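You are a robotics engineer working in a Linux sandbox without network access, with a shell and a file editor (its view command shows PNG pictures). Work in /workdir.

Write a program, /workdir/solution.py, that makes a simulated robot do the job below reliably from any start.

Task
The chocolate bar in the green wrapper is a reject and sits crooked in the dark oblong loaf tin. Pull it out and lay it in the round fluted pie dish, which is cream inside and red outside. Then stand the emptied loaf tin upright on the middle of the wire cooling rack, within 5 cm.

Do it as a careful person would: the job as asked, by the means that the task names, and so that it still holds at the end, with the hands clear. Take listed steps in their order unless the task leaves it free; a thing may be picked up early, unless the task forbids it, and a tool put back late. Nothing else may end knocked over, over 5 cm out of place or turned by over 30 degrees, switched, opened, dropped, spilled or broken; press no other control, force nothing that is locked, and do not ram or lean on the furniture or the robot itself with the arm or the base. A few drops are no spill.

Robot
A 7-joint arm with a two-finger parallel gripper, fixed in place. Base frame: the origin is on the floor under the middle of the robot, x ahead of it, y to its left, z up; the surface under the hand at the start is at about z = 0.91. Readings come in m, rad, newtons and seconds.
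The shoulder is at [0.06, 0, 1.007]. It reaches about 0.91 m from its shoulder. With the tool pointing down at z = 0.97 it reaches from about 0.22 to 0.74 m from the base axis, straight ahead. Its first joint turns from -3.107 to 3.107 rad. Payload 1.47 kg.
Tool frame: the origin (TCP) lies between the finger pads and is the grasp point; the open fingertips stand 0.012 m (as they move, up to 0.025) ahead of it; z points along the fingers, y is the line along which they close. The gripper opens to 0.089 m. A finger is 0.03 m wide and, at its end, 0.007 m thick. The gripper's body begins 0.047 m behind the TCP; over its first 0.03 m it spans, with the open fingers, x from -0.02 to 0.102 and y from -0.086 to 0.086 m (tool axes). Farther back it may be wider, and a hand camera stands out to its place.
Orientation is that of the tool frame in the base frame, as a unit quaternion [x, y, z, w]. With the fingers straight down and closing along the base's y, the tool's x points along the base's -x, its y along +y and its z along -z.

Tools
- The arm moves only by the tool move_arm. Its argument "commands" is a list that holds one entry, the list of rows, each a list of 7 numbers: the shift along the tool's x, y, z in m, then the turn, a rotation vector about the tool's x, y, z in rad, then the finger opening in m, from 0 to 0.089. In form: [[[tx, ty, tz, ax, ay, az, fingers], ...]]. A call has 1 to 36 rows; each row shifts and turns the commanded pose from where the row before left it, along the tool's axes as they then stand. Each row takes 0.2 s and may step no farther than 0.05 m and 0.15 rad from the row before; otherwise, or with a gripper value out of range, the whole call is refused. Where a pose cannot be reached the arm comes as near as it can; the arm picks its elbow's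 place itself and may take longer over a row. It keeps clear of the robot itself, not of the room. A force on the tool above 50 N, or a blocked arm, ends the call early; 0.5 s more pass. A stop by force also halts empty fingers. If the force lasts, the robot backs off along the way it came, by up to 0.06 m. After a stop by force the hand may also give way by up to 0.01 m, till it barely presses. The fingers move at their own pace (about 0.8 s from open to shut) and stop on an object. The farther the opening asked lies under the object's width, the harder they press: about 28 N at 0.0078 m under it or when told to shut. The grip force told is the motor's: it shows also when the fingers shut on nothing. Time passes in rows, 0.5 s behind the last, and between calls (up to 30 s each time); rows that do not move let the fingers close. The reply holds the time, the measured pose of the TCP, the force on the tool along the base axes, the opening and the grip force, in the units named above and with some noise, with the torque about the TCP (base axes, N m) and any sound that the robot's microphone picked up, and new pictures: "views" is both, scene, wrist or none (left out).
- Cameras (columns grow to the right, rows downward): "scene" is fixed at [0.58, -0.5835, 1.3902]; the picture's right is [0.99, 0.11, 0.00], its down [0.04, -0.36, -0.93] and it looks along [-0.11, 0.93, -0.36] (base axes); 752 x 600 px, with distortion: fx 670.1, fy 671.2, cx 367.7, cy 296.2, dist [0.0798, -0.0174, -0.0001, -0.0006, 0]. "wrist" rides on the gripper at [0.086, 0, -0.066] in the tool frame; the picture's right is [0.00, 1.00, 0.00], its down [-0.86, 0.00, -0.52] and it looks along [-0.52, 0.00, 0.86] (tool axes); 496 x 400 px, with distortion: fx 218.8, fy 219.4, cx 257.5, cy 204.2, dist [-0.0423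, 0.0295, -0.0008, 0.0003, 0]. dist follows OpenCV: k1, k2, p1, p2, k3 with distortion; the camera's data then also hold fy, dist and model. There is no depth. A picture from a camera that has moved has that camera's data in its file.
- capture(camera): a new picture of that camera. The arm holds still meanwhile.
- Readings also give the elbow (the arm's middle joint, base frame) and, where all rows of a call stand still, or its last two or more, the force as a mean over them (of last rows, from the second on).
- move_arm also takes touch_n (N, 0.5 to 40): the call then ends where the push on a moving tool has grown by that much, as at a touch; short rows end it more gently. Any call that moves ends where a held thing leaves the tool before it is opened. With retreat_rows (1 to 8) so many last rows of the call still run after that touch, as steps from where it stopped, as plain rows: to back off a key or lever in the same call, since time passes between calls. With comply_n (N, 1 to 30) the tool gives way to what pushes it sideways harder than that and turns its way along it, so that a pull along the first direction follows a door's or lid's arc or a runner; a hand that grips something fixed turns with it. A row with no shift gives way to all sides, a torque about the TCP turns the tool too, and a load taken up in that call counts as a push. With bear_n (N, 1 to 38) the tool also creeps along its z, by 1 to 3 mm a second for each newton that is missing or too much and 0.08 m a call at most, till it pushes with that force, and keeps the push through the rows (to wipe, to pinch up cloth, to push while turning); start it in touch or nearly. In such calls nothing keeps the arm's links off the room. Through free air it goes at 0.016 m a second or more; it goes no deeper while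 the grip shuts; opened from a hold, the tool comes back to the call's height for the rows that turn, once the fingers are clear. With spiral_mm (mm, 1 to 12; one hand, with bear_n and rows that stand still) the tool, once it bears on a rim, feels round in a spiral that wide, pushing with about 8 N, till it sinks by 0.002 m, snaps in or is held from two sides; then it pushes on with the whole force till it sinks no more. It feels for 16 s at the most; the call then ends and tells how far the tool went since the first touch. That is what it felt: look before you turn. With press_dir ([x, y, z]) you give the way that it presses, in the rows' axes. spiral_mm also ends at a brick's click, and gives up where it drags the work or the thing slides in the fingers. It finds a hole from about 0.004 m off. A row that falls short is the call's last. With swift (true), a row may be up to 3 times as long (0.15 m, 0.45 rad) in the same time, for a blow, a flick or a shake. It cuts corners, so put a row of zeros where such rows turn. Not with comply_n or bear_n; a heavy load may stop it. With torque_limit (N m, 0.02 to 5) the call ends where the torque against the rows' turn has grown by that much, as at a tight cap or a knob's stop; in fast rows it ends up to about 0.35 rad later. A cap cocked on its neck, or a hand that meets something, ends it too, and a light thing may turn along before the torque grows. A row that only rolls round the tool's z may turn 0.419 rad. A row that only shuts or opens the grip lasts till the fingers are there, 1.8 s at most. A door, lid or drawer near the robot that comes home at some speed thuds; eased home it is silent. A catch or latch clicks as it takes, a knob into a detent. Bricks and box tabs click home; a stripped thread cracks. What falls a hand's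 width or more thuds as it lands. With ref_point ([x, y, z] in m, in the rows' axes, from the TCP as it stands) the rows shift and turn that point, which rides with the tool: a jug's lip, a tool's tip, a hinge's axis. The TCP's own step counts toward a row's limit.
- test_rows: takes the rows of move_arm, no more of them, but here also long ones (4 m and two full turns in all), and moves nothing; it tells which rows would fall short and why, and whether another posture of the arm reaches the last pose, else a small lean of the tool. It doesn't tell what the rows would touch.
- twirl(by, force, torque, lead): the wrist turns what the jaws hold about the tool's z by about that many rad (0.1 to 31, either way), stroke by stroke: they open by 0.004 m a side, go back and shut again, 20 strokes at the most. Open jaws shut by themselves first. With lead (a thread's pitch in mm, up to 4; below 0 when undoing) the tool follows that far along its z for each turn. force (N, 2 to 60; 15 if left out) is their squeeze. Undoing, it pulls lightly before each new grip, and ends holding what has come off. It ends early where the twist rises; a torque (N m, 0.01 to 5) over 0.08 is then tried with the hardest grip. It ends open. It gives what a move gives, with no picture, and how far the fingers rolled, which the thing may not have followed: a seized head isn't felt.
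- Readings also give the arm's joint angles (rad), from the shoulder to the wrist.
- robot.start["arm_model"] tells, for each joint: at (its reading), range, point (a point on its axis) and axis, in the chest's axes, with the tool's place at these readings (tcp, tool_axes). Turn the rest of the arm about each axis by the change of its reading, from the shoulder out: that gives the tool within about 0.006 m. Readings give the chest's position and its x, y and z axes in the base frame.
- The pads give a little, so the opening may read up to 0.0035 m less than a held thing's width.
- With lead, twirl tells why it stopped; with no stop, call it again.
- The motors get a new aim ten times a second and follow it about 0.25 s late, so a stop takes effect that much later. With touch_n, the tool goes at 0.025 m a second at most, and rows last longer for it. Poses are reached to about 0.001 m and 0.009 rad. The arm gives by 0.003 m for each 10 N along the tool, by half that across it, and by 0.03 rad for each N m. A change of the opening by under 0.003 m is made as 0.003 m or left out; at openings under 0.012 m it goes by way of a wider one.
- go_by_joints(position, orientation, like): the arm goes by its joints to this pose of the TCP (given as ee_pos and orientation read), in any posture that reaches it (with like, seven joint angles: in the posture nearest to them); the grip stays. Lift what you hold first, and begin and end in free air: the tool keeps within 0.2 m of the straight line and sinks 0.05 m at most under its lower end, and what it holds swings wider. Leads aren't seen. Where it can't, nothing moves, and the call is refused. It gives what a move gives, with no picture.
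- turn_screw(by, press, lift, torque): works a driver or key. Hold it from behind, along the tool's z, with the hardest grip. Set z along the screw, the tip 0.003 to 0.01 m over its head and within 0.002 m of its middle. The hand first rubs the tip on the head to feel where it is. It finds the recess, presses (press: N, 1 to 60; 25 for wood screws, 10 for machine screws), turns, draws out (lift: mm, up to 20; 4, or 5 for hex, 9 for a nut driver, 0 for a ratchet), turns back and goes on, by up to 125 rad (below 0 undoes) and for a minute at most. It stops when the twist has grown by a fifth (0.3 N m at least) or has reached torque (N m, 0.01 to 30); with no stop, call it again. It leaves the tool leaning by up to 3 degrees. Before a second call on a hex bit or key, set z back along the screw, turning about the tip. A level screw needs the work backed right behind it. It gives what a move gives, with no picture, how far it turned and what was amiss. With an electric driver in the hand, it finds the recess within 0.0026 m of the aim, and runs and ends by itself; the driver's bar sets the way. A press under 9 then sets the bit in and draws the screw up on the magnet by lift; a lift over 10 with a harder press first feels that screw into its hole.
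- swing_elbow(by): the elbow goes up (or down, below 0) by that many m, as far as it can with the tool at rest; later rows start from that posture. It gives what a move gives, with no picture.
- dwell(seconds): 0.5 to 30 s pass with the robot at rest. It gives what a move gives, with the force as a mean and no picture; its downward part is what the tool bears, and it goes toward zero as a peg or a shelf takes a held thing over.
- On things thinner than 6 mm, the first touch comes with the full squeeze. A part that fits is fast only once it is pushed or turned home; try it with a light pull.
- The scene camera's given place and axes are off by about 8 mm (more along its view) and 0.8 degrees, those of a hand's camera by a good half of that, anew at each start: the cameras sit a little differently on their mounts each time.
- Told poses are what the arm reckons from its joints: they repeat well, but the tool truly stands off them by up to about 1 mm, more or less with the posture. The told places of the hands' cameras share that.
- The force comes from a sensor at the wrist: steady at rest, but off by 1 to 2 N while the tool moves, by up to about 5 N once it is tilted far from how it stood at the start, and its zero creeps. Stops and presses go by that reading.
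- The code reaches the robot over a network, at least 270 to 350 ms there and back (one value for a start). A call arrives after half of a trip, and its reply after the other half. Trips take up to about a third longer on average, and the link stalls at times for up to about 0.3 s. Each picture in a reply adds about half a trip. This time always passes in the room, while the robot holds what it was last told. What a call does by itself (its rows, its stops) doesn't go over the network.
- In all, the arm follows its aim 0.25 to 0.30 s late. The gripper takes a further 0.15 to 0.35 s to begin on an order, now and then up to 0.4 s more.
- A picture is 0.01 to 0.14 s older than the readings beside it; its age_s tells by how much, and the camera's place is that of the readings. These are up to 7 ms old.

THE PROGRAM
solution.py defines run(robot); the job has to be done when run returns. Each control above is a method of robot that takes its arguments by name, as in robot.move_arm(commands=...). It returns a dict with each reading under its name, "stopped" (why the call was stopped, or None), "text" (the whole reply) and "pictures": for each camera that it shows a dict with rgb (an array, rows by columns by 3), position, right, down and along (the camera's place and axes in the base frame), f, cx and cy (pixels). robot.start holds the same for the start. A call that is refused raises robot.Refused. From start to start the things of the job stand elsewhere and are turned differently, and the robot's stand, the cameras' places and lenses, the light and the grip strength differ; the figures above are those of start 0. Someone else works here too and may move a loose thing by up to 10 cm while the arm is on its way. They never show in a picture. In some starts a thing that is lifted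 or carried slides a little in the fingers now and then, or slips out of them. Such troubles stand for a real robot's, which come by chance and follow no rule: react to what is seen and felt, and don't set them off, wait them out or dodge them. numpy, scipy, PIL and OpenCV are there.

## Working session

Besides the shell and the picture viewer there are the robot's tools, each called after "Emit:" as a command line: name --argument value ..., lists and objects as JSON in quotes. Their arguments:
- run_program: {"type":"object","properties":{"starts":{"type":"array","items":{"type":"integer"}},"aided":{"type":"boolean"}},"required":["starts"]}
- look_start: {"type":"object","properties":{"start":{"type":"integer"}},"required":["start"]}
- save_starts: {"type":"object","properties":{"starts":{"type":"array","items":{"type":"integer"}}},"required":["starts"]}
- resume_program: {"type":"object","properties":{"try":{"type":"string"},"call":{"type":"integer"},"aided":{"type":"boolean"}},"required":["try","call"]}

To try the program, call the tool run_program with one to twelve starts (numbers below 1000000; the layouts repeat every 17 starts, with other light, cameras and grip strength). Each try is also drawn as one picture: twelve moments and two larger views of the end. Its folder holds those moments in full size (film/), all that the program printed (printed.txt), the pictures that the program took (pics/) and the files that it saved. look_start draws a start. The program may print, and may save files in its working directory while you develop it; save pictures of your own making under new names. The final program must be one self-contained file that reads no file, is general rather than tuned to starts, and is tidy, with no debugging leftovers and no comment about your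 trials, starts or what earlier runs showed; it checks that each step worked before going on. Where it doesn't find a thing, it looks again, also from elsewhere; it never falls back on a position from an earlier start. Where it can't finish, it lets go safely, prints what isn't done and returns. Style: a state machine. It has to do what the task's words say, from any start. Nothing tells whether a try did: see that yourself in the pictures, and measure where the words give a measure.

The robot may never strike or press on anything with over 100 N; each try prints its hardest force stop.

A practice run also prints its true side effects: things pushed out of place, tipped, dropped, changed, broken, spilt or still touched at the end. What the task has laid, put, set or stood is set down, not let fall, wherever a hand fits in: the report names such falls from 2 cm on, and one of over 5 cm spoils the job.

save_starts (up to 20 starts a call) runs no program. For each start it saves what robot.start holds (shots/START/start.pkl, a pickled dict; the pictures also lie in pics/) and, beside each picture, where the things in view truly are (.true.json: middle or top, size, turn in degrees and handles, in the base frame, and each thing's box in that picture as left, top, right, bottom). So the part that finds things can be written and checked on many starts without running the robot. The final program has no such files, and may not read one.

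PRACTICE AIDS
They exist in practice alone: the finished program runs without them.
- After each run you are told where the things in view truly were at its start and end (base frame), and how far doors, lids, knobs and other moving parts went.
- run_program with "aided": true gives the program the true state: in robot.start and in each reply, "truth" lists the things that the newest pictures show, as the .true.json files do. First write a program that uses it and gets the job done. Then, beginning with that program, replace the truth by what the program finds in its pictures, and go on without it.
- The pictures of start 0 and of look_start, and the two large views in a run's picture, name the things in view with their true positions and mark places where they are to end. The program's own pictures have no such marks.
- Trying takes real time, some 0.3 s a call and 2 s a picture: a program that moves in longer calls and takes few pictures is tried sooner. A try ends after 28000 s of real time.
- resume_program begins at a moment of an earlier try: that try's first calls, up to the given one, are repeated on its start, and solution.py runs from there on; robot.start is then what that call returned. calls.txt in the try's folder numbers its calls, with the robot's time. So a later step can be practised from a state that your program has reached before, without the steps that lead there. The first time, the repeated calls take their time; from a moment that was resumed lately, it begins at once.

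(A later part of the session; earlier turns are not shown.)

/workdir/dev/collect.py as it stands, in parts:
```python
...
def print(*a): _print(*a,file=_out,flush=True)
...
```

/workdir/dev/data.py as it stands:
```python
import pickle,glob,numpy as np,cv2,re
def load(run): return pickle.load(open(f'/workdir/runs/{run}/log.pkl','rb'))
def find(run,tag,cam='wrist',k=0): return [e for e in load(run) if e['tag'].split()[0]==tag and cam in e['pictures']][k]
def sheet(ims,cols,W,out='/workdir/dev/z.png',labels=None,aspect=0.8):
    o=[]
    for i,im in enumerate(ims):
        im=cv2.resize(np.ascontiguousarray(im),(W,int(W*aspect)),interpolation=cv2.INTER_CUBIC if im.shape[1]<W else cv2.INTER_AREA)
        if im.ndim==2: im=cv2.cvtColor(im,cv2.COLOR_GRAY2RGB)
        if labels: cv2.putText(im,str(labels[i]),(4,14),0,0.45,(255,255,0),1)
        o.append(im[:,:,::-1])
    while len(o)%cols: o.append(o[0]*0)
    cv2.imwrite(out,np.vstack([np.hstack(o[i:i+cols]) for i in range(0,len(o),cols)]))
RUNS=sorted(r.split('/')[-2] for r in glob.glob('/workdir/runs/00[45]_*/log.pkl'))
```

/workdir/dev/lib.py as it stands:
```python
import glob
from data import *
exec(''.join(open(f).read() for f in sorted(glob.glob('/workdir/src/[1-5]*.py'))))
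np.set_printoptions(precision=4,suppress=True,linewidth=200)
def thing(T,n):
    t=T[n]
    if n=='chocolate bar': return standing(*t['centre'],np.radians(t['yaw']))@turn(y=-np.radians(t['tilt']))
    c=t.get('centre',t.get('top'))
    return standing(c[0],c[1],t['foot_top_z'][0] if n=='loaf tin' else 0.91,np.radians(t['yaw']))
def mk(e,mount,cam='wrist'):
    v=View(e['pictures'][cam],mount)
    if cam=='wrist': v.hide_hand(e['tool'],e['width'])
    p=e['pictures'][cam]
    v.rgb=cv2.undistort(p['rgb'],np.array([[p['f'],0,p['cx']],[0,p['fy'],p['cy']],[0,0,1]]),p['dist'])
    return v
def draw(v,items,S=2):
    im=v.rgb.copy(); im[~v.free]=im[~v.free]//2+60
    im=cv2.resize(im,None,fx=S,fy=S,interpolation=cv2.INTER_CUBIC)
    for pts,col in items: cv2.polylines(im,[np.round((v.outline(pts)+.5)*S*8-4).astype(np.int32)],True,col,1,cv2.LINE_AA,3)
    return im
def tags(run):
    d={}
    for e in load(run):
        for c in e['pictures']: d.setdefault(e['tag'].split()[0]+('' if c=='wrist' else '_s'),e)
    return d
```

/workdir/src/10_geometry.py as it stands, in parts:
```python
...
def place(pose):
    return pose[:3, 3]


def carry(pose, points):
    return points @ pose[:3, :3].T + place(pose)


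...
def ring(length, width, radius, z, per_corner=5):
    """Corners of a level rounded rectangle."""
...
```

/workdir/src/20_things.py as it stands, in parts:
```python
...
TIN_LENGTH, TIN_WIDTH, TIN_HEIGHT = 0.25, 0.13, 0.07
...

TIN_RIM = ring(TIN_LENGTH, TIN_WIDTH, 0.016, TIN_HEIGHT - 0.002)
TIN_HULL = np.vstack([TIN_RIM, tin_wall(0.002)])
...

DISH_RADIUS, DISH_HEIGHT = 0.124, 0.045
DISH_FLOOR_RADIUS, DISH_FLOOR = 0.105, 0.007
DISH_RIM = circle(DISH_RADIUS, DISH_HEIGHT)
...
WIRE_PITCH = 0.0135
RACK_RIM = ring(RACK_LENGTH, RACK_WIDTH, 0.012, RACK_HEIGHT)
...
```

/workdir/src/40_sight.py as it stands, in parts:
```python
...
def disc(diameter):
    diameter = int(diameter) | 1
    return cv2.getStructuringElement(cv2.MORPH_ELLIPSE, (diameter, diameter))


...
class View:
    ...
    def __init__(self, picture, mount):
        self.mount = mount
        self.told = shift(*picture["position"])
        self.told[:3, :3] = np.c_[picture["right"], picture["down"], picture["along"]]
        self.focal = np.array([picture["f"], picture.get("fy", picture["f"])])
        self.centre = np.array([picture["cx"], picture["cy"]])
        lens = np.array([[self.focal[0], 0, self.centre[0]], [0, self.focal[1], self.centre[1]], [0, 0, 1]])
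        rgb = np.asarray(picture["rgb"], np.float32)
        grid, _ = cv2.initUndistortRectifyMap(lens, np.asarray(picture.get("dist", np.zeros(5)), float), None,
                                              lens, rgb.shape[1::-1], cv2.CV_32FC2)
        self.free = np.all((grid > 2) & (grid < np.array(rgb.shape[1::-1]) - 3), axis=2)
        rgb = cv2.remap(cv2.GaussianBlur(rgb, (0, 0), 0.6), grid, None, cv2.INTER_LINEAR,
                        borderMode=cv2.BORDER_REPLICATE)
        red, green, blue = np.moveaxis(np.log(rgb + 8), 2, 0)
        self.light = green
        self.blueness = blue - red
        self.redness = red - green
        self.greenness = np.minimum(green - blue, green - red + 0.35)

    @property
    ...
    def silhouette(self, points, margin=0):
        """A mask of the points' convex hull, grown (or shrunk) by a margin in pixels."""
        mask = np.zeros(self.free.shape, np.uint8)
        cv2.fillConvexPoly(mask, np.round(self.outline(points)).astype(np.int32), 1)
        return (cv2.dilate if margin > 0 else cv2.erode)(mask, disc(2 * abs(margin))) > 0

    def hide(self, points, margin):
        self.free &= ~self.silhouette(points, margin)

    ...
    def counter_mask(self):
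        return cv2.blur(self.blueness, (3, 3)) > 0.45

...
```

View /workdir/dev/z.png

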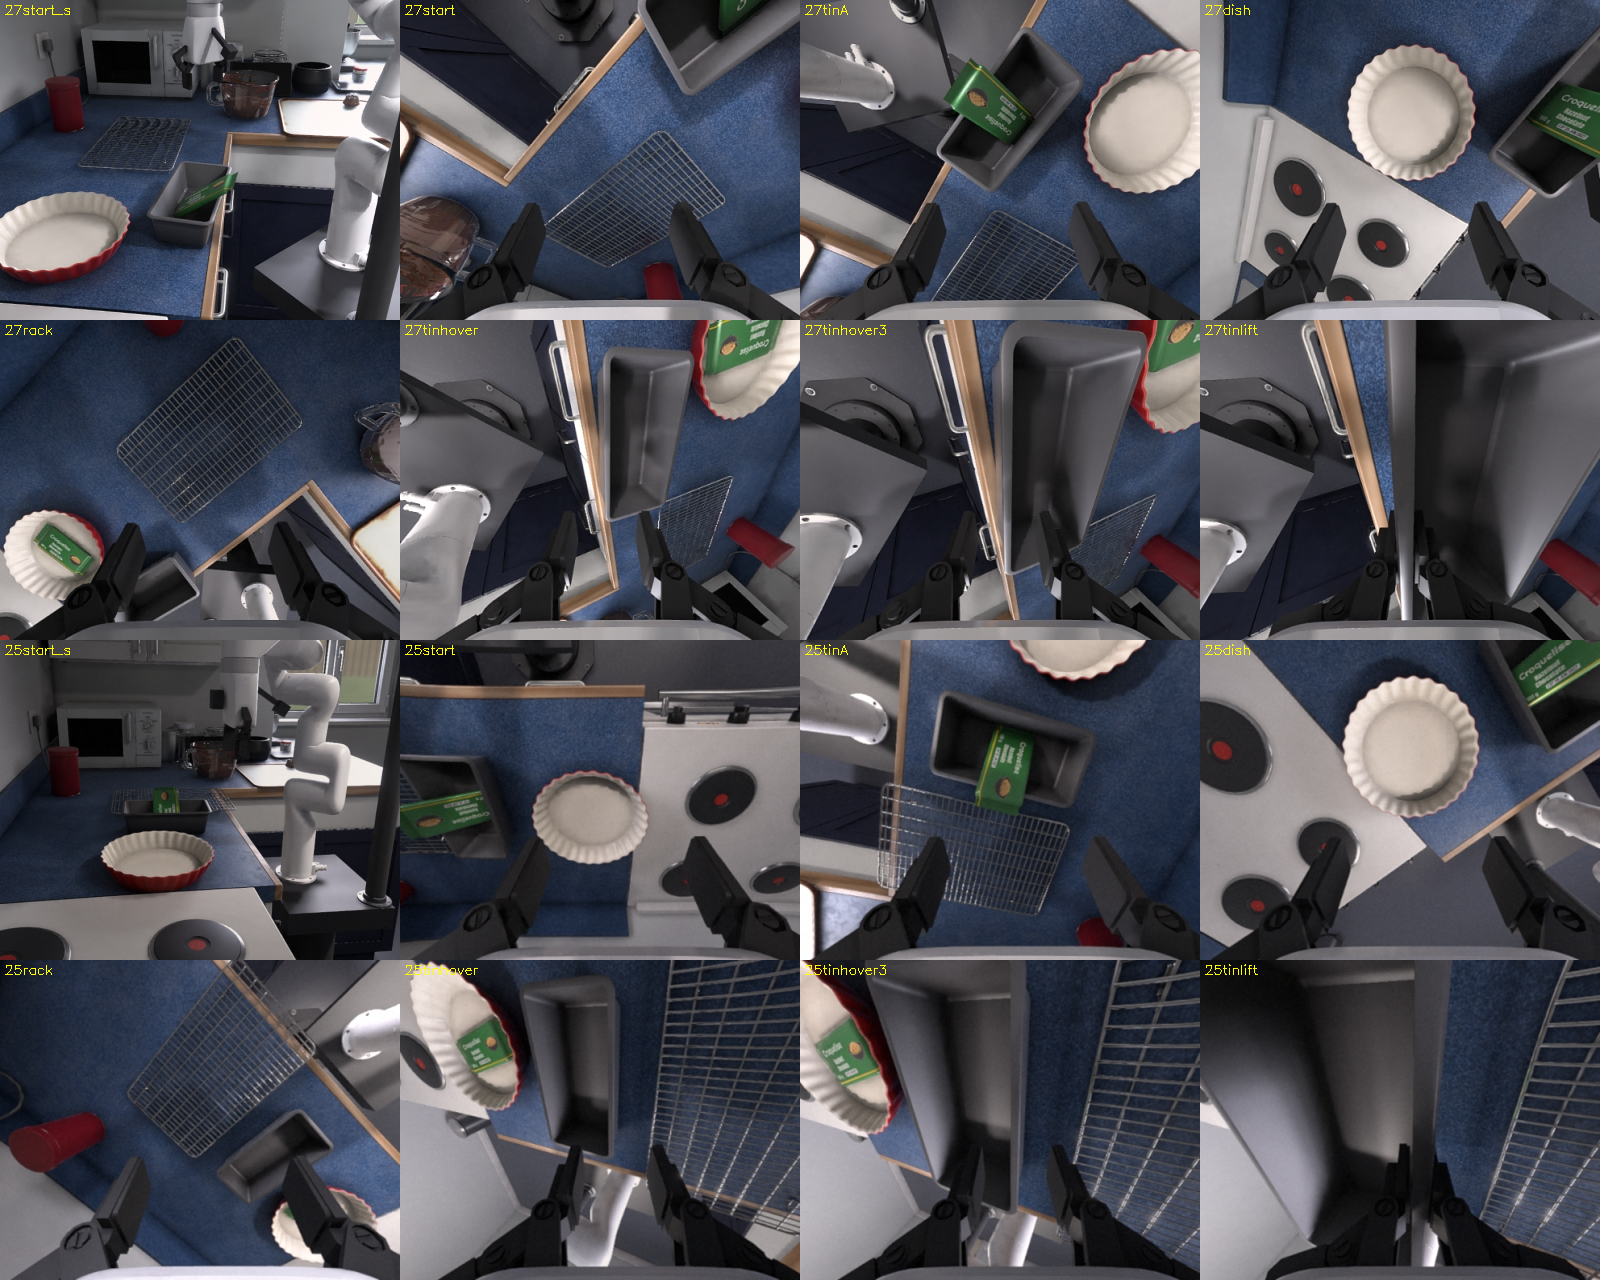

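```bash
cd /workdir/dev && cat > c1.py <<'E'
from lib import *
M=pickle.load(open('mounts.pkl','rb'))
def st(v,m):
    m=m&v.free
    if m.sum()<200: return '   --    '*1
    return '%5.2f %5.2f %4.1f'%(np.median(v.blueness[m]),np.median(v.redness[m]),np.median(v.light[m]))
for r in RUNS:
    D=tags(r)
    for t in ['tinA','tin','dish','rack','start_s']:
        e=D[t]; sc=t.endswith('_s'); v=mk(e,np.zeros(6) if sc else M.get(r,np.zeros(6)),'scene' if sc else 'wrist'); T=e['truth']
        tin=v.silhouette(carry(thing(T,'loaf tin'),TIN_HULL),-4)&(v.greenness<0.2) if 'loaf tin' in T else v.free&False
        dish=v.silhouette(carry(thing(T,'pie dish'),DISH_RIM),-6) if 'pie dish' in T else v.free&False
        b=cv2.blur(v.blueness,(5,5)); p=np.percentile(b[v.free],[10,25,50,75,90,97])
        body=np.zeros_like(v.free); body[-14:-6,150:350]=1
        print(r[9:],t.ljust(7),'tin',st(v,tin),'| dish',st(v,dish),'| p',p.round(2),'| cl',round(float(np.median(v.light[(b>p[3])&v.free])),1),'| body','%.2f %.2f'%(np.median(v.blueness[body]),np.median(v.redness[body])))
E
python3 c1.py
```

```text
0 tinA    tin  0.06 -0.02  3.9 | dish -0.08  0.05  5.3 | p [-0.07  0.02  0.26  0.52  0.58  0.66] | cl 4.3 | body 0.06 -0.02
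0 tin     tin  0.07 -0.00  3.9 | dish -0.08  0.04  5.0 | p [-0.05  0.06  0.19  0.5   0.56  0.59] | cl 4.3 | body 0.09 -0.01
0 dish    tin  0.07 -0.01  3.9 | dish -0.08  0.04  5.3 | p [-0.07  0.02  0.07  0.51  0.59  0.64] | cl 4.2 | body 0.09 -0.01
0 rack    tin  0.08  0.00  4.2 | dish    --     | p [0.05 0.21 0.47 0.57 0.64 0.72] | cl 4.0 | body 0.09 -0.01
0 start_s tin  0.11 -0.03  4.0 | dish -0.08  0.03  5.0 | p [0.   0.05 0.07 0.34 0.58 0.66] | cl 3.7 | body 0.27 -0.05
2 tinA    tin  0.04 -0.00  3.8 | dish -0.11  0.04  5.4 | p [0.03 0.07 0.47 0.55 0.63 0.69] | cl 4.2 | body 0.30 -0.12
2 tin     tin  0.04 -0.00  3.9 | dish -0.10  0.03  5.4 | p [-0.02  0.03  0.24  0.49  0.54  0.57] | cl 4.3 | body 0.06 -0.01
2 dish    tin    --     | dish -0.09  0.03  5.4 | p [-0.09 -0.01  0.05  0.17  0.52  0.57] | cl 4.4 | body 0.15 -0.04
2 rack    tin  0.04 -0.00  4.1 | dish    --     | p [0.   0.21 0.45 0.54 0.59 0.68] | cl 4.1 | body 0.02 -0.00
2 start_s tin  0.12 -0.03  3.6 | dish -0.11  0.05  5.1 | p [-0.07  0.    0.04  0.09  0.4   0.52] | cl 3.7 | body 0.00 0.01
5 tinA    tin  0.03 -0.01  3.8 | dish -0.09  0.03  5.3 | p [-0.07  0.04  0.17  0.54  0.61  0.67] | cl 4.1 | body 0.05 -0.01
5 tin     tin  0.04 -0.00  4.0 | dish -0.06  0.01  5.2 | p [-0.01  0.04  0.33  0.55  0.61  0.67] | cl 4.1 | body 0.04 -0.01
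5 dish    tin  0.04 -0.03  3.9 | dish -0.09  0.03  5.4 | p [-0.08  0.    0.12  0.46  0.54  0.58] | cl 4.3 | body 0.03 -0.01
5 rack    tin  0.04  0.00  4.1 | dish  0.02 -0.01  5.2 | p [0.   0.05 0.25 0.54 0.59 0.68] | cl 3.9 | body 0.03 -0.01
5 start_s tin  0.06 -0.01  3.9 | dish -0.12  0.05  5.2 | p [-0.12 -0.01  0.03  0.35  0.51  0.6 ] | cl 4.0 | body -0.02 0.01
18 tinA    tin  0.07  0.00  3.7 | dish -0.05  0.04  5.2 | p [-0.03  0.06  0.13  0.54  0.6   0.62] | cl 4.2 | body 0.06 -0.00
18 tin     tin  0.07  0.01  4.1 | dish    --     | p [0.06 0.08 0.3  0.55 0.6  0.63] | cl 4.4 | body 0.07 -0.00
18 dish    tin  0.07  0.00  4.0 | dish -0.05  0.04  5.2 | p [-0.05  0.05  0.2   0.53  0.62  0.69] | cl 4.1 | body 0.05 0.00
18 rack    tin  0.09 -0.00  4.6 | dish -0.05  0.04  5.2 | p [0.07 0.27 0.49 0.57 0.6  0.63] | cl 4.0 | body 0.07 -0.01
18 start_s tin  0.05  0.01  3.7 | dish -0.12  0.06  4.8 | p [-0.03 -0.02  0.01  0.04  0.26  0.45] | cl 4.0 | body -0.02 0.02
19 tinA    tin  0.06 -0.02  3.7 | dish -0.08  0.03  5.3 | p [0.05 0.1  0.5  0.57 0.66 0.72] | cl 4.0 | body 0.32 -0.13
19 tin     tin  0.06 -0.01  3.9 | dish -0.05  0.01  5.3 | p [0.01 0.05 0.45 0.55 0.62 0.7 ] | cl 4.3 | body -0.01 0.00
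19 dish    tin    --     | dish -0.06  0.02  5.4 | p [-0.06  0.01  0.07  0.18  0.55  0.6 ] | cl 4.3 | body 0.16 -0.06
19 rack    tin  0.06 -0.02  3.7 | dish -0.06  0.00  5.0 | p [0.04 0.19 0.45 0.56 0.64 0.72] | cl 4.0 | body 0.06 -0.03
19 start_s tin  0.14 -0.04  3.6 | dish -0.07  0.04  5.2 | p [0.   0.04 0.07 0.2  0.48 0.58] | cl 3.7 | body 0.07 -0.00
20 tinA    tin  0.10 -0.05  3.7 | dish -0.06  0.01  5.4 | p [-0.05  0.07  0.33  0.54  0.62  0.72] | cl 4.2 | body 0.08 -0.04
20 tin     tin  0.09 -0.03  4.0 | dish -0.04 -0.01  5.1 | p [0.03 0.08 0.24 0.57 0.64 0.72] | cl 4.1 | body 0.11 -0.04
20 dish    tin  0.10 -0.06  3.4 | dish -0.05  0.00  5.3 | p [-0.05  0.05  0.1   0.28  0.57  0.62] | cl 4.2 | body 0.11 -0.04
20 rack    tin  0.11 -0.04  4.0 | dish -0.05  0.00  4.9 | p [0.06 0.11 0.4  0.59 0.65 0.74] | cl 4.0 | body 0.09 -0.04
20 start_s tin  0.09 -0.02  3.6 | dish -0.08  0.04  5.1 | p [-0.07  0.04  0.08  0.27  0.52  0.58] | cl 3.9 | body 0.53 -0.22
21 tinA    tin  0.06 -0.02  3.7 | dish    --     | p [-0.    0.05  0.32  0.54  0.58  0.62] | cl 4.3 | body 0.04 -0.02
21 tin     tin  0.06 -0.02  3.9 | dish  0.05 -0.02  5.4 | p [0.01 0.07 0.42 0.54 0.59 0.65] | cl 4.2 | body 0.06 -0.02
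21 dish    tin    --     | dish -0.09  0.03  5.5 | p [-0.08 -0.    0.07  0.49  0.55  0.59] | cl 4.4 | body 0.09 -0.03
21 rack    tin  0.04 -0.00  4.2 | dish    --     | p [0.05 0.07 0.26 0.53 0.59 0.67] | cl 4.1 | body 0.07 -0.02
21 start_s tin  0.14 -0.04  3.6 | dish -0.10  0.04  5.2 | p [-0.02  0.01  0.06  0.14  0.52  0.62] | cl 3.9 | body -0.00 0.01
24 tinA    tin  0.01 -0.01  3.5 | dish -0.08  0.03  5.3 | p [-0.08  0.01  0.25  0.49  0.57  0.63] | cl 4.1 | body -0.01 0.00
24 tin     tin  0.02  0.00  3.8 | dish -0.08  0.02  5.0 | p [-0.03  0.02  0.12  0.52  0.57  0.6 ] | cl 4.2 | body 0.01 0.00
24 dish    tin  0.01 -0.02  3.4 | dish -0.08  0.03  5.3 | p [-0.08 -0.02  0.01  0.42  0.54  0.6 ] | cl 4.2 | body 0.01 0.00
24 rack    tin  0.03  0.00  4.0 | dish -0.08  0.03  5.3 | p [-0.    0.02  0.29  0.54  0.59  0.65] | cl 4.0 | body 0.01 0.01
24 start_s tin  0.08 -0.02  3.7 | dish -0.04  0.02  5.2 | p [-0.04  0.03  0.06  0.52  0.62  0.67] | cl 4.1 | body 0.58 -0.24
25 tinA    tin  0.01  0.02  3.6 | dish -0.15  0.08  5.2 | p [-0.05 -0.    0.27  0.47  0.54  0.59] | cl 4.0 | body 0.02 0.02
25 tin     tin -0.00  0.04  3.9 | dish -0.11  0.06  5.2 | p [-0.06  0.    0.31  0.49  0.56  0.64] | cl 4.0 | body 0.05 0.02
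25 dish    tin  0.01  0.01  3.6 | dish -0.13  0.07  5.3 | p [-0.13 -0.05  0.    0.13  0.46  0.51] | cl 4.2 | body 0.02 0.03
25 rack    tin -0.00  0.04  4.1 | dish -0.13  0.07  5.4 | p [-0.04  0.03  0.35  0.51  0.55  0.62] | cl 4.0 | body 0.05 0.02
25 start_s tin  0.03  0.02  3.4 | dish -0.15  0.08  5.0 | p [-0.1  -0.04 -0.    0.05  0.37  0.49] | cl 3.7 | body -0.05 0.04
27 tinA    tin  0.01  0.02  4.0 | dish -0.11  0.06  5.3 | p [-0.11 -0.02  0.03  0.36  0.53  0.57] | cl 4.2 | body -0.01 0.02
27 tin     tin  0.01  0.03  4.0 | dish -0.13  0.04  4.5 | p [-0.03  0.    0.08  0.4   0.52  0.56] | cl 4.3 | body 0.01 0.01
27 dish    tin  0.01  0.02  3.8 | dish -0.11  0.06  5.3 | p [-0.11 -0.03  0.02  0.46  0.56  0.63] | cl 4.2 | body 0.03 0.01
27 rack    tin  0.01  0.02  3.6 | dish -0.09  0.05  5.2 | p [-0.04  0.11  0.42  0.52  0.57  0.65] | cl 3.9 | body 0.02 0.01
27 start_s tin  0.04  0.00  4.2 | dish -0.08  0.05  5.3 | p [-0.08  0.01  0.04  0.37  0.53  0.6 ] | cl 4.1 | body -0.00 0.02
28 tinA    tin  0.02 -0.00  3.8 | dish -0.11  0.06  5.3 | p [-0.1   0.01  0.22  0.47  0.54  0.58] | cl 4.1 | body 0.52 -0.22
28 tin     tin  0.01  0.02  4.3 | dish -0.09  0.03  5.3 | p [-0.03  0.01  0.12  0.47  0.55  0.59] | cl 4.2 | body -0.02 0.02
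28 dish    tin  0.01 -0.00  3.8 | dish -0.10  0.05  5.3 | p [-0.1  -0.02  0.03  0.14  0.49  0.53] | cl 4.2 | body 0.12 -0.02
28 rack    tin  0.02  0.02  4.1 | dish -0.11  0.05  4.9 | p [0.01 0.03 0.33 0.53 0.58 0.66] | cl 4.0 | body 0.03 0.00
28 start_s tin  0.09 -0.03  4.0 | dish -0.05  0.01  5.3 | p [-0.07  0.04  0.08  0.48  0.6   0.67] | cl 4.0 | body 0.46 -0.19
29 tinA    tin -0.01  0.02  3.5 | dish -0.14  0.07  5.1 | p [-0.13 -0.02  0.26  0.45  0.53  0.6 ] | cl 3.9 | body 0.19 -0.06
29 tin     tin -0.01  0.04  3.9 | dish -0.13  0.07  4.9 | p [-0.07 -0.02  0.26  0.44  0.53  0.59] | cl 4.0 | body 0.19 -0.06
29 dish    tin -0.02  0.02  3.6 | dish -0.13  0.07  5.1 | p [-0.13 -0.05 -0.01  0.11  0.46  0.51] | cl 4.0 | body 0.10 -0.01
29 rack    tin    --     | dish    --     | p [-0.05  0.    0.29  0.5   0.56  0.64] | cl 3.8 | body 0.01 0.00
29 start_s tin  0.12 -0.02  4.0 | dish -0.05  0.03  5.0 | p [-0.12  0.04  0.06  0.08  0.49  0.61] | cl 3.9 | body 0.02 -0.03
30 tinA    tin  0.09 -0.03  3.8 | dish -0.04  0.02  5.3 | p [-0.04  0.09  0.4   0.56  0.64  0.72] | cl 4.1 | body 0.24 -0.09
30 tin     tin  0.08 -0.02  4.2 | dish -0.05  0.02  4.9 | p [0.07 0.1  0.39 0.54 0.6  0.64] | cl 4.3 | body 0.06 -0.03
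30 dish    tin  0.08 -0.05  3.5 | dish -0.04  0.02  5.2 | p [-0.03  0.04  0.07  0.52  0.59  0.68] | cl 4.1 | body 0.17 -0.05
30 rack    tin  0.10 -0.02  4.2 | dish    --     | p [0.08 0.17 0.43 0.58 0.62 0.65] | cl 3.9 | body 0.17 -0.04
30 start_s tin  0.13 -0.04  3.5 | dish -0.04  0.02  5.1 | p [-0.05  0.05  0.09  0.36  0.54  0.62] | cl 3.9 | body 0.02 0.01
32 tinA    tin  0.00  0.02  3.6 | dish -0.11  0.07  5.3 | p [-0.02  0.02  0.31  0.5   0.56  0.63] | cl 4.2 | body -0.01 0.03
32 tin     tin  0.01  0.03  4.0 | dish -0.11  0.06  5.1 | p [-0.04  0.01  0.21  0.49  0.56  0.63] | cl 4.0 | body -0.01 0.03
32 dish    tin -0.00  0.02  3.3 | dish -0.10  0.06  5.3 | p [-0.09 -0.03  0.02  0.11  0.49  0.53] | cl 4.2 | body 0.01 0.03
32 rack    tin  0.01  0.03  3.8 | dish -0.11  0.06  5.1 | p [-0.01  0.02  0.28  0.51  0.56  0.64] | cl 3.9 | body -0.01 0.03
32 start_s tin  0.06 -0.01  3.8 | dish -0.07  0.03  5.1 | p [0.   0.03 0.04 0.07 0.45 0.58] | cl 3.7 | body 0.03 -0.01
33 tinA    tin  0.02 -0.01  3.7 | dish -0.10  0.04  5.1 | p [-0.09  0.01  0.21  0.47  0.55  0.59] | cl 4.0 | body 0.34 -0.13
33 tin     tin  0.02  0.02  4.1 | dish -0.11  0.04  4.8 | p [0.01 0.02 0.27 0.46 0.54 0.58] | cl 4.2 | body 0.45 -0.18
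33 dish    tin  0.02 -0.01  3.5 | dish -0.10  0.04  5.1 | p [-0.09 -0.01  0.04  0.48  0.56  0.65] | cl 4.0 | body 0.12 -0.02
33 rack    tin  0.02  0.02  4.1 | dish    --     | p [-0.01  0.08  0.36  0.53  0.58  0.66] | cl 3.8 | body -0.02 0.05
33 start_s tin  0.11 -0.03  4.1 | dish -0.03  0.02  5.0 | p [0.02 0.06 0.08 0.27 0.59 0.68] | cl 3.8 | body 0.39 -0.07
```

```bash
cd /workdir && python3 - <<'E'
import re
s=open('src/40_sight.py').read()
s=s.replace('''        self.light = green
        self.blueness = blue - red
        self.redness = red - green
        self.greenness = np.minimum(green - blue, green - red + 0.35)
''','''        grey = (np.abs(blue - red - 0.05) < 0.15) & (np.abs(red - green) < 0.1) & (green < 4.9)
        if grey.any():
            red, blue = red - np.median((red - green)[grey]), blue - np.median((blue - green)[grey])
        self.light = green
        self.blueness = blue - red
        self.redness = red - green
        self.greenness = np.minimum(green - blue, green - red + 0.35)
''')
s=s.replace("cv2.blur(self.blueness, (3, 3)) > 0.45","cv2.blur(self.blueness, (3, 3)) > 0.24")
open('src/40_sight.py','w').write(s)
s=open('src/20_things.py').read()
s=s.replace("TIN_RIM = ring(TIN_LENGTH, TIN_WIDTH, 0.016, TIN_HEIGHT - 0.002)","TIN_RIM = ring(TIN_LENGTH, TIN_WIDTH, 0.017, TIN_HEIGHT - 0.001)")
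s=s.replace("DISH_RADIUS, DISH_HEIGHT = 0.124, 0.045","DISH_RADIUS, DISH_HEIGHT = 0.127, 0.046")
open('src/20_things.py','w').write(s)
E
cd dev && cat > t2.py <<'E'
from lib import *
M=pickle.load(open('mounts.pkl','rb'));ims=[]
for r,t,c in [('005_start27','rack','wrist'),('005_start25','end','wrist'),('005_start28','rack','wrist'),('005_start29','start','scene')]:
    v=mk(find(r,t,c),M[r] if c=='wrist' else np.zeros(6),c); g=lambda a,lo,hi:np.clip((a-lo)/(hi-lo)*255,0,255).astype(np.uint8)
    ground=cv2.morphologyEx(v.blueness,cv2.MORPH_CLOSE,disc(5))
    th=v.light-cv2.morphologyEx(v.light,cv2.MORPH_OPEN,disc(5))
    ims+=[v.rgb,g(v.blueness,-.2,1),g(ground-v.blueness,0,.3),g(th,0,.5)]
sheet(ims,4,450)
E
python3 t2.py; python3 - <<'E'
import pickle,glob,json,numpy as np
for n in [0,35]+list(range(2,17)):
    d=pickle.load(open(f'/workdir/shots/{n}/start.pkl','rb')); T={}
    for f in glob.glob(f'/workdir/shots/{n}/pics/*.true.json'):
        j=json.load(open(f)); j=j if isinstance(j,list) else j.get('things',j)
        for t in j: T[t['name']]=t
    az=lambda p:np.degrees(np.arctan2(p[1],p[0]-.06)); a0=az(d['ee_pos'])
    s=d['pictures']['scene']; c=s['position']+s['along']*(0.91-s['position'][2])/s['along'][2]
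    print(n,'hand %.0f r%.2f z%.2f'%(a0,np.hypot(*d['ee_pos'][:2]),d['ee_pos'][2]),'cam %.0f'%(az(c)-a0),[ '%s %.0f/%.2f'%(k[:4],az(t.get('centre',t.get('top')))-a0,np.hypot(*(np.array(t.get('centre',t.get('top')))[:2]-[.06,0]))) for k,t in sorted(T.items()) if k in('loaf tin','pie dish','rack','chocolate bar')])
E
```

```text
0 hand 47 r0.44 z1.15 cam 13 ['choc 11/0.44', 'loaf 9/0.43', 'pie  28/0.70', 'rack -24/0.63']
35 hand 13 r0.39 z1.23 cam -9 ['choc 31/0.75', 'loaf -3/0.32', 'pie  6/0.65', 'rack -44/0.60']
2 hand 18 r0.39 z1.18 cam -13 ['choc 45/0.64', 'loaf 45/0.66', 'pie  70/0.53', 'rack 5/0.62']
3 hand 83 r0.36 z1.16 cam -42 ['choc -29/0.47', 'loaf -27/0.48', 'pie  -3/0.56', 'rack -58/0.56']
4 hand 35 r0.46 z1.20 cam -4 ['choc -4/0.45', 'loaf -2/0.45', 'pie  39/0.62', 'rack -27/0.72']
5 hand -89 r0.46 z1.18 cam 31 ['choc 43/0.57', 'loaf 45/0.57', 'pie  71/0.58', 'rack 18/0.59']
6 hand 9 r0.39 z1.16 cam 23 ['choc 45/0.47', 'loaf 47/0.48', 'pie  63/0.71', 'rack 16/0.56']
7 hand 73 r0.46 z1.20 cam -45 ['choc -13/0.48', 'loaf -11/0.49', 'pie  8/0.64', 'rack -48/0.62']
8 hand -10 r0.45 z1.18 cam -7 ['choc 7/0.41', 'loaf 10/0.41', 'pie  40/0.52', 'rack -23/0.44']
9 hand 3 r0.37 z1.23 cam 34 ['choc 50/0.47', 'loaf 53/0.48', 'pie  70/0.67', 'rack 21/0.56']
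10 hand 25 r0.32 z1.21 cam -3 ['choc 41/0.37', 'loaf 40/0.39', 'pie  43/0.66', 'rack -3/0.63']
11 hand 54 r0.47 z1.16 cam -24 ['choc -4/0.46', 'loaf -1/0.46', 'pie  21/0.61', 'rack -29/0.52']
12 hand 26 r0.32 z1.23 cam 40 ['choc 32/0.49', 'loaf 29/0.48', 'pie  52/0.60', 'rack -4/0.60']
13 hand 50 r0.46 z1.16 cam -21 ['choc -2/0.54', 'loaf 0/0.55', 'pie  20/0.69', 'rack -33/0.65']
14 hand 27 r0.32 z1.23 cam -2 ['choc 33/0.48', 'loaf 35/0.49', 'pie  53/0.66', 'rack 5/0.50']
15 hand 84 r0.37 z1.16 cam -56 ['choc -31/0.52', 'loaf -29/0.53', 'pie  -1/0.55', 'rack -56/0.57']
16 hand 22 r0.37 z1.13 cam 37 ['choc 30/0.47', 'loaf 28/0.47', 'rack -1/0.68']
```

View /workdir/dev/z.png

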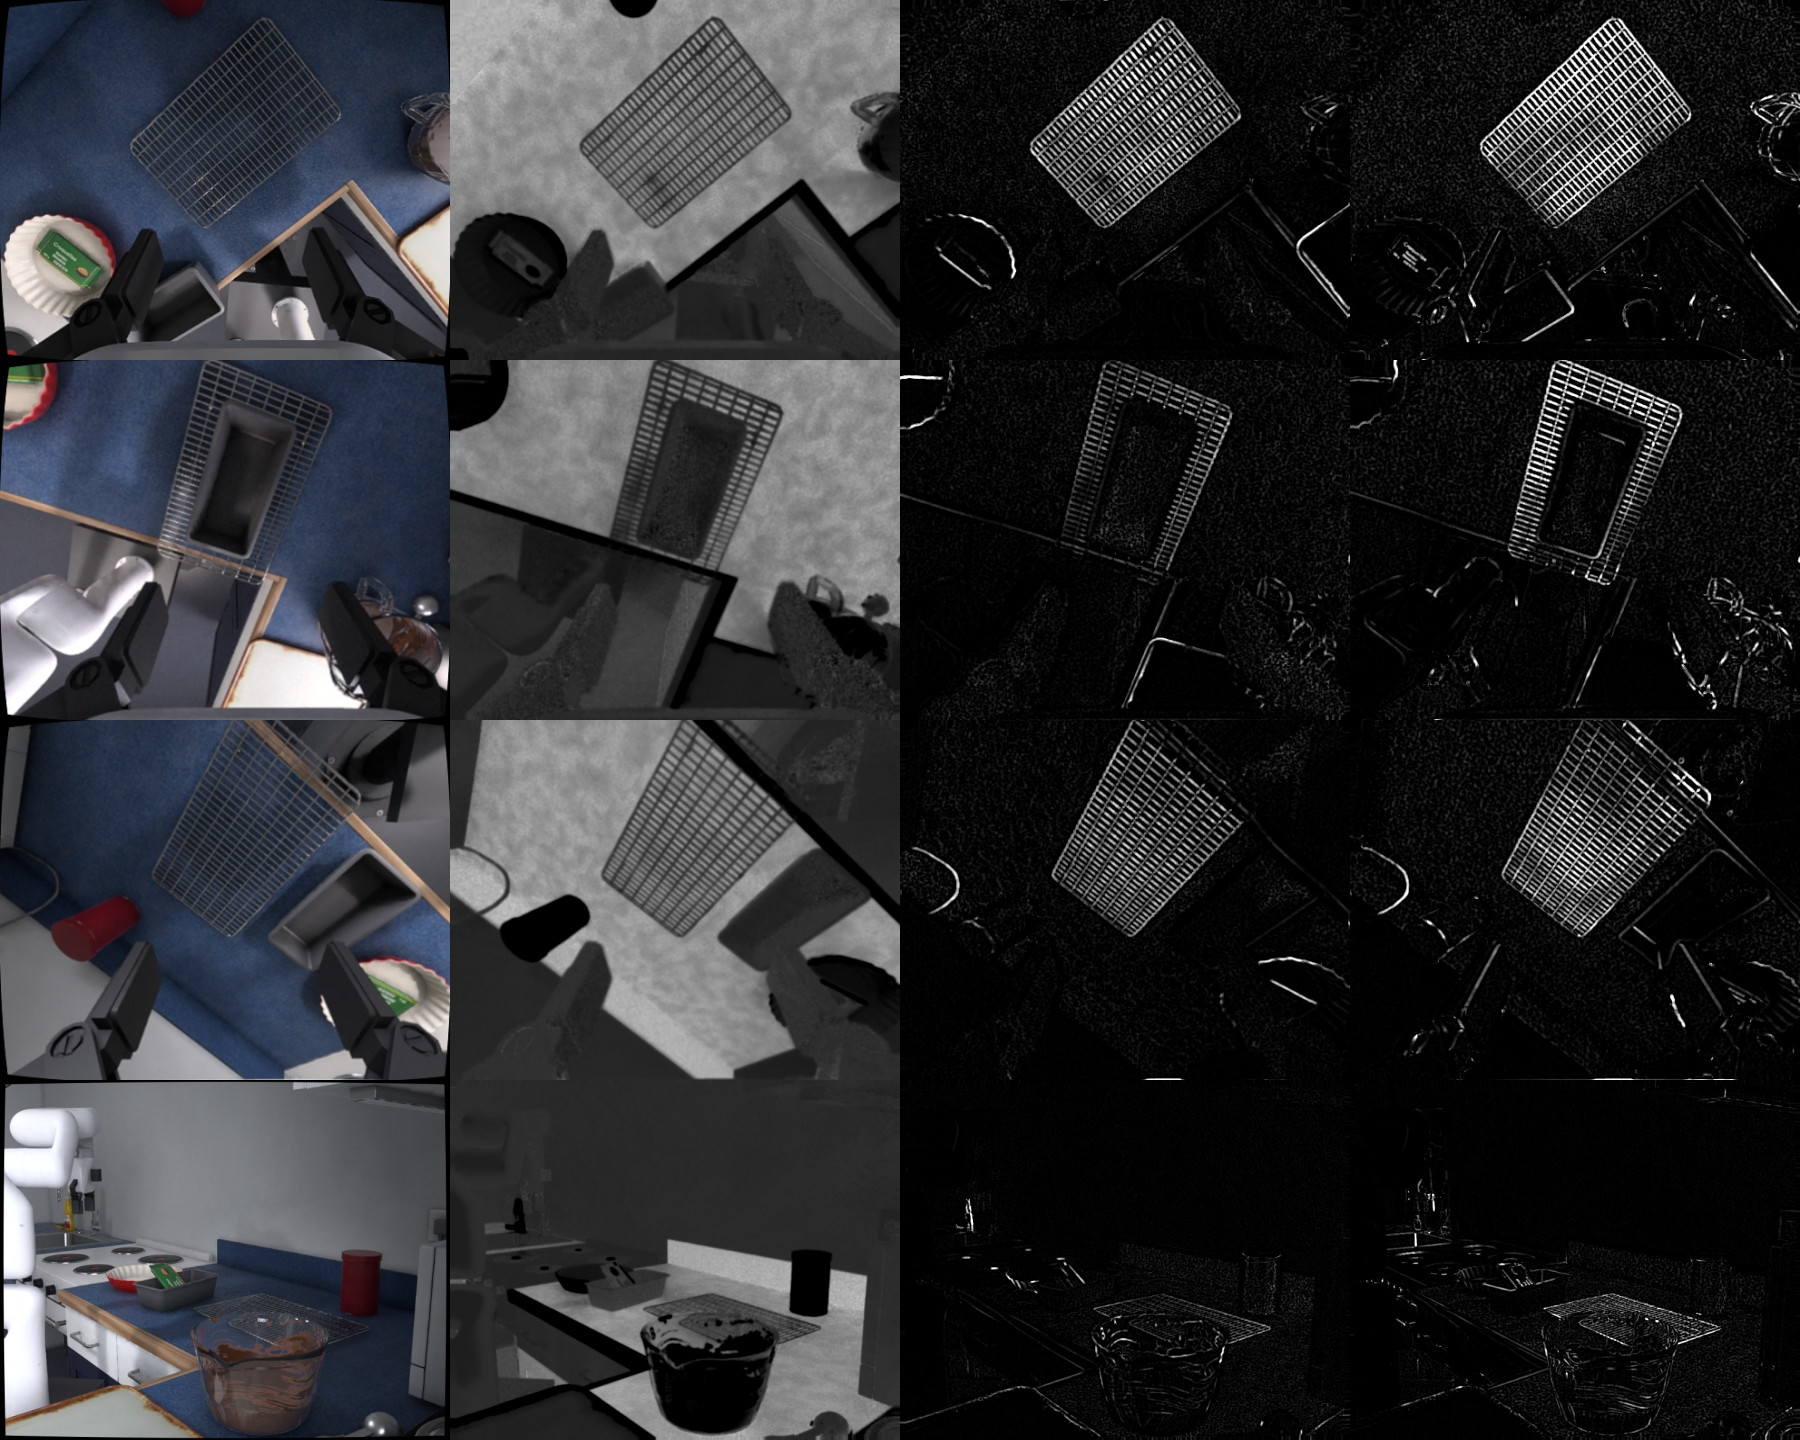

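```bash
cd /workdir/dev && cat > c2.py <<'E'
from lib import *
M=pickle.load(open('mounts.pkl','rb'))
for r in RUNS[::2]:
    D=tags(r)
    for t in ['rack','tinB','overrack']:
        if t not in D: continue
        e=D[t]; v=mk(e,M.get(r,np.zeros(6))); T=e['truth']
        v.hide(carry(thing(T,'loaf tin'),TIN_HULL),6) if t!='overrack' else None
        R=carry(thing(T,'rack'),RACK_RIM)
        pitch=WIRE_PITCH*v.focal[0]/(place(v.pose)[2]-0.928)
        k=disc(max(5,0.7*pitch))
        ground=cv2.morphologyEx(v.blueness,cv2.MORPH_CLOSE,k)
        blue=(cv2.erode(ground,disc(5))>0.3)&v.free
        n=int(1.5*pitch)|1
        a=cv2.blur((ground-v.blueness)*blue,(n,n)); b=cv2.blur((v.light-cv2.morphologyEx(v.light,cv2.MORPH_OPEN,k))*blue,(n,n))
        core=cv2.erode(blue.astype(np.uint8),disc(n))>0
        i=v.silhouette(R,-6)&core; o=~v.silhouette(R,10)&core
        P=lambda x,m,q:np.percentile(x[m],q).round(3) if m.sum()>50 else None
        print(r[9:],t,'pitch %.1f'%pitch,'blue in',P(a,i,[3,50]),'out',P(a,o,[50,97]),'light in',P(b,i,[3,50]),'out',P(b,o,[50,97]))
E
python3 c2.py
```

```text
0 rack pitch 6.8 blue in None out [0.007 0.013] light in None out [0.016 0.026]
0 tinB pitch 9.8 blue in [0.089 0.126] out [0.012 0.024] light in [0.075 0.167] out [0.04  0.061]
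0 overrack pitch 17.6 blue in [0.093 0.156] out [0.018 0.027] light in [0.16  0.263] out [0.057 0.106]
5 rack pitch 7.0 blue in None out [0.009 0.023] light in None out [0.015 0.025]
5 tinB pitch 10.0 blue in None out [0.012 0.021] light in None out [0.034 0.048]
5 overrack pitch 18.1 blue in [0.049 0.135] out [0.017 0.022] light in [0.075 0.212] out [0.062 0.095]
19 rack pitch 7.0 blue in None out [0.009 0.018] light in None out [0.018 0.029]
19 tinB pitch 10.2 blue in [0.125 0.152] out [0.017 0.027] light in [0.127 0.173] out [0.041 0.061]
19 overrack pitch 18.8 blue in [0.099 0.155] out [0.017 0.032] light in [0.13  0.246] out [0.058 0.103]
21 rack pitch 7.9 blue in [0.064 0.089] out [0.01  0.017] light in [0.078 0.129] out [0.022 0.043]
21 tinB pitch 10.0 blue in [0.097 0.142] out [0.012 0.023] light in [0.12  0.215] out [0.038 0.061]
21 overrack pitch 17.9 blue in [0.08  0.134] out [0.015 0.028] light in [0.107 0.21 ] out [0.027 0.049]
25 rack pitch 6.9 blue in None out [0.009 0.018] light in None out [0.018 0.029]
25 tinB pitch 10.1 blue in None out [0.011 0.026] light in None out [0.035 0.062]
25 overrack pitch 18.2 blue in [0.098 0.157] out [0.015 0.036] light in [0.139 0.268] out [0.064 0.114]
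28 rack pitch 7.1 blue in None out [0.007 0.013] light in None out [0.015 0.025]
28 tinB pitch 10.2 blue in [0.077 0.09 ] out [0.01  0.017] light in [0.082 0.12 ] out [0.036 0.055]
28 overrack pitch 18.7 blue in [0.102 0.157] out [0.019 0.027] light in [0.16  0.269] out [0.071 0.081]
30 rack pitch 6.8 blue in None out [0.01 0.02] light in None out [0.019 0.031]
30 tinB pitch 10.0 blue in [0.099 0.132] out [0.013 0.025] light in [0.099 0.153] out [0.035 0.055]
30 overrack pitch 18.5 blue in [0.091 0.152] out [0.016 0.026] light in [0.112 0.215] out [0.056 0.083]
33 rack pitch 7.3 blue in None out [0.008 0.015] light in None out [0.019 0.032]
33 tinB pitch 10.4 blue in [0.087 0.118] out [0.011 0.021] light in [0.066 0.136] out [0.035 0.057]
33 overrack pitch 19.3 blue in [0.09  0.146] out [0.015 0.021] light in [0.137 0.247] out [0.068 0.105]
```

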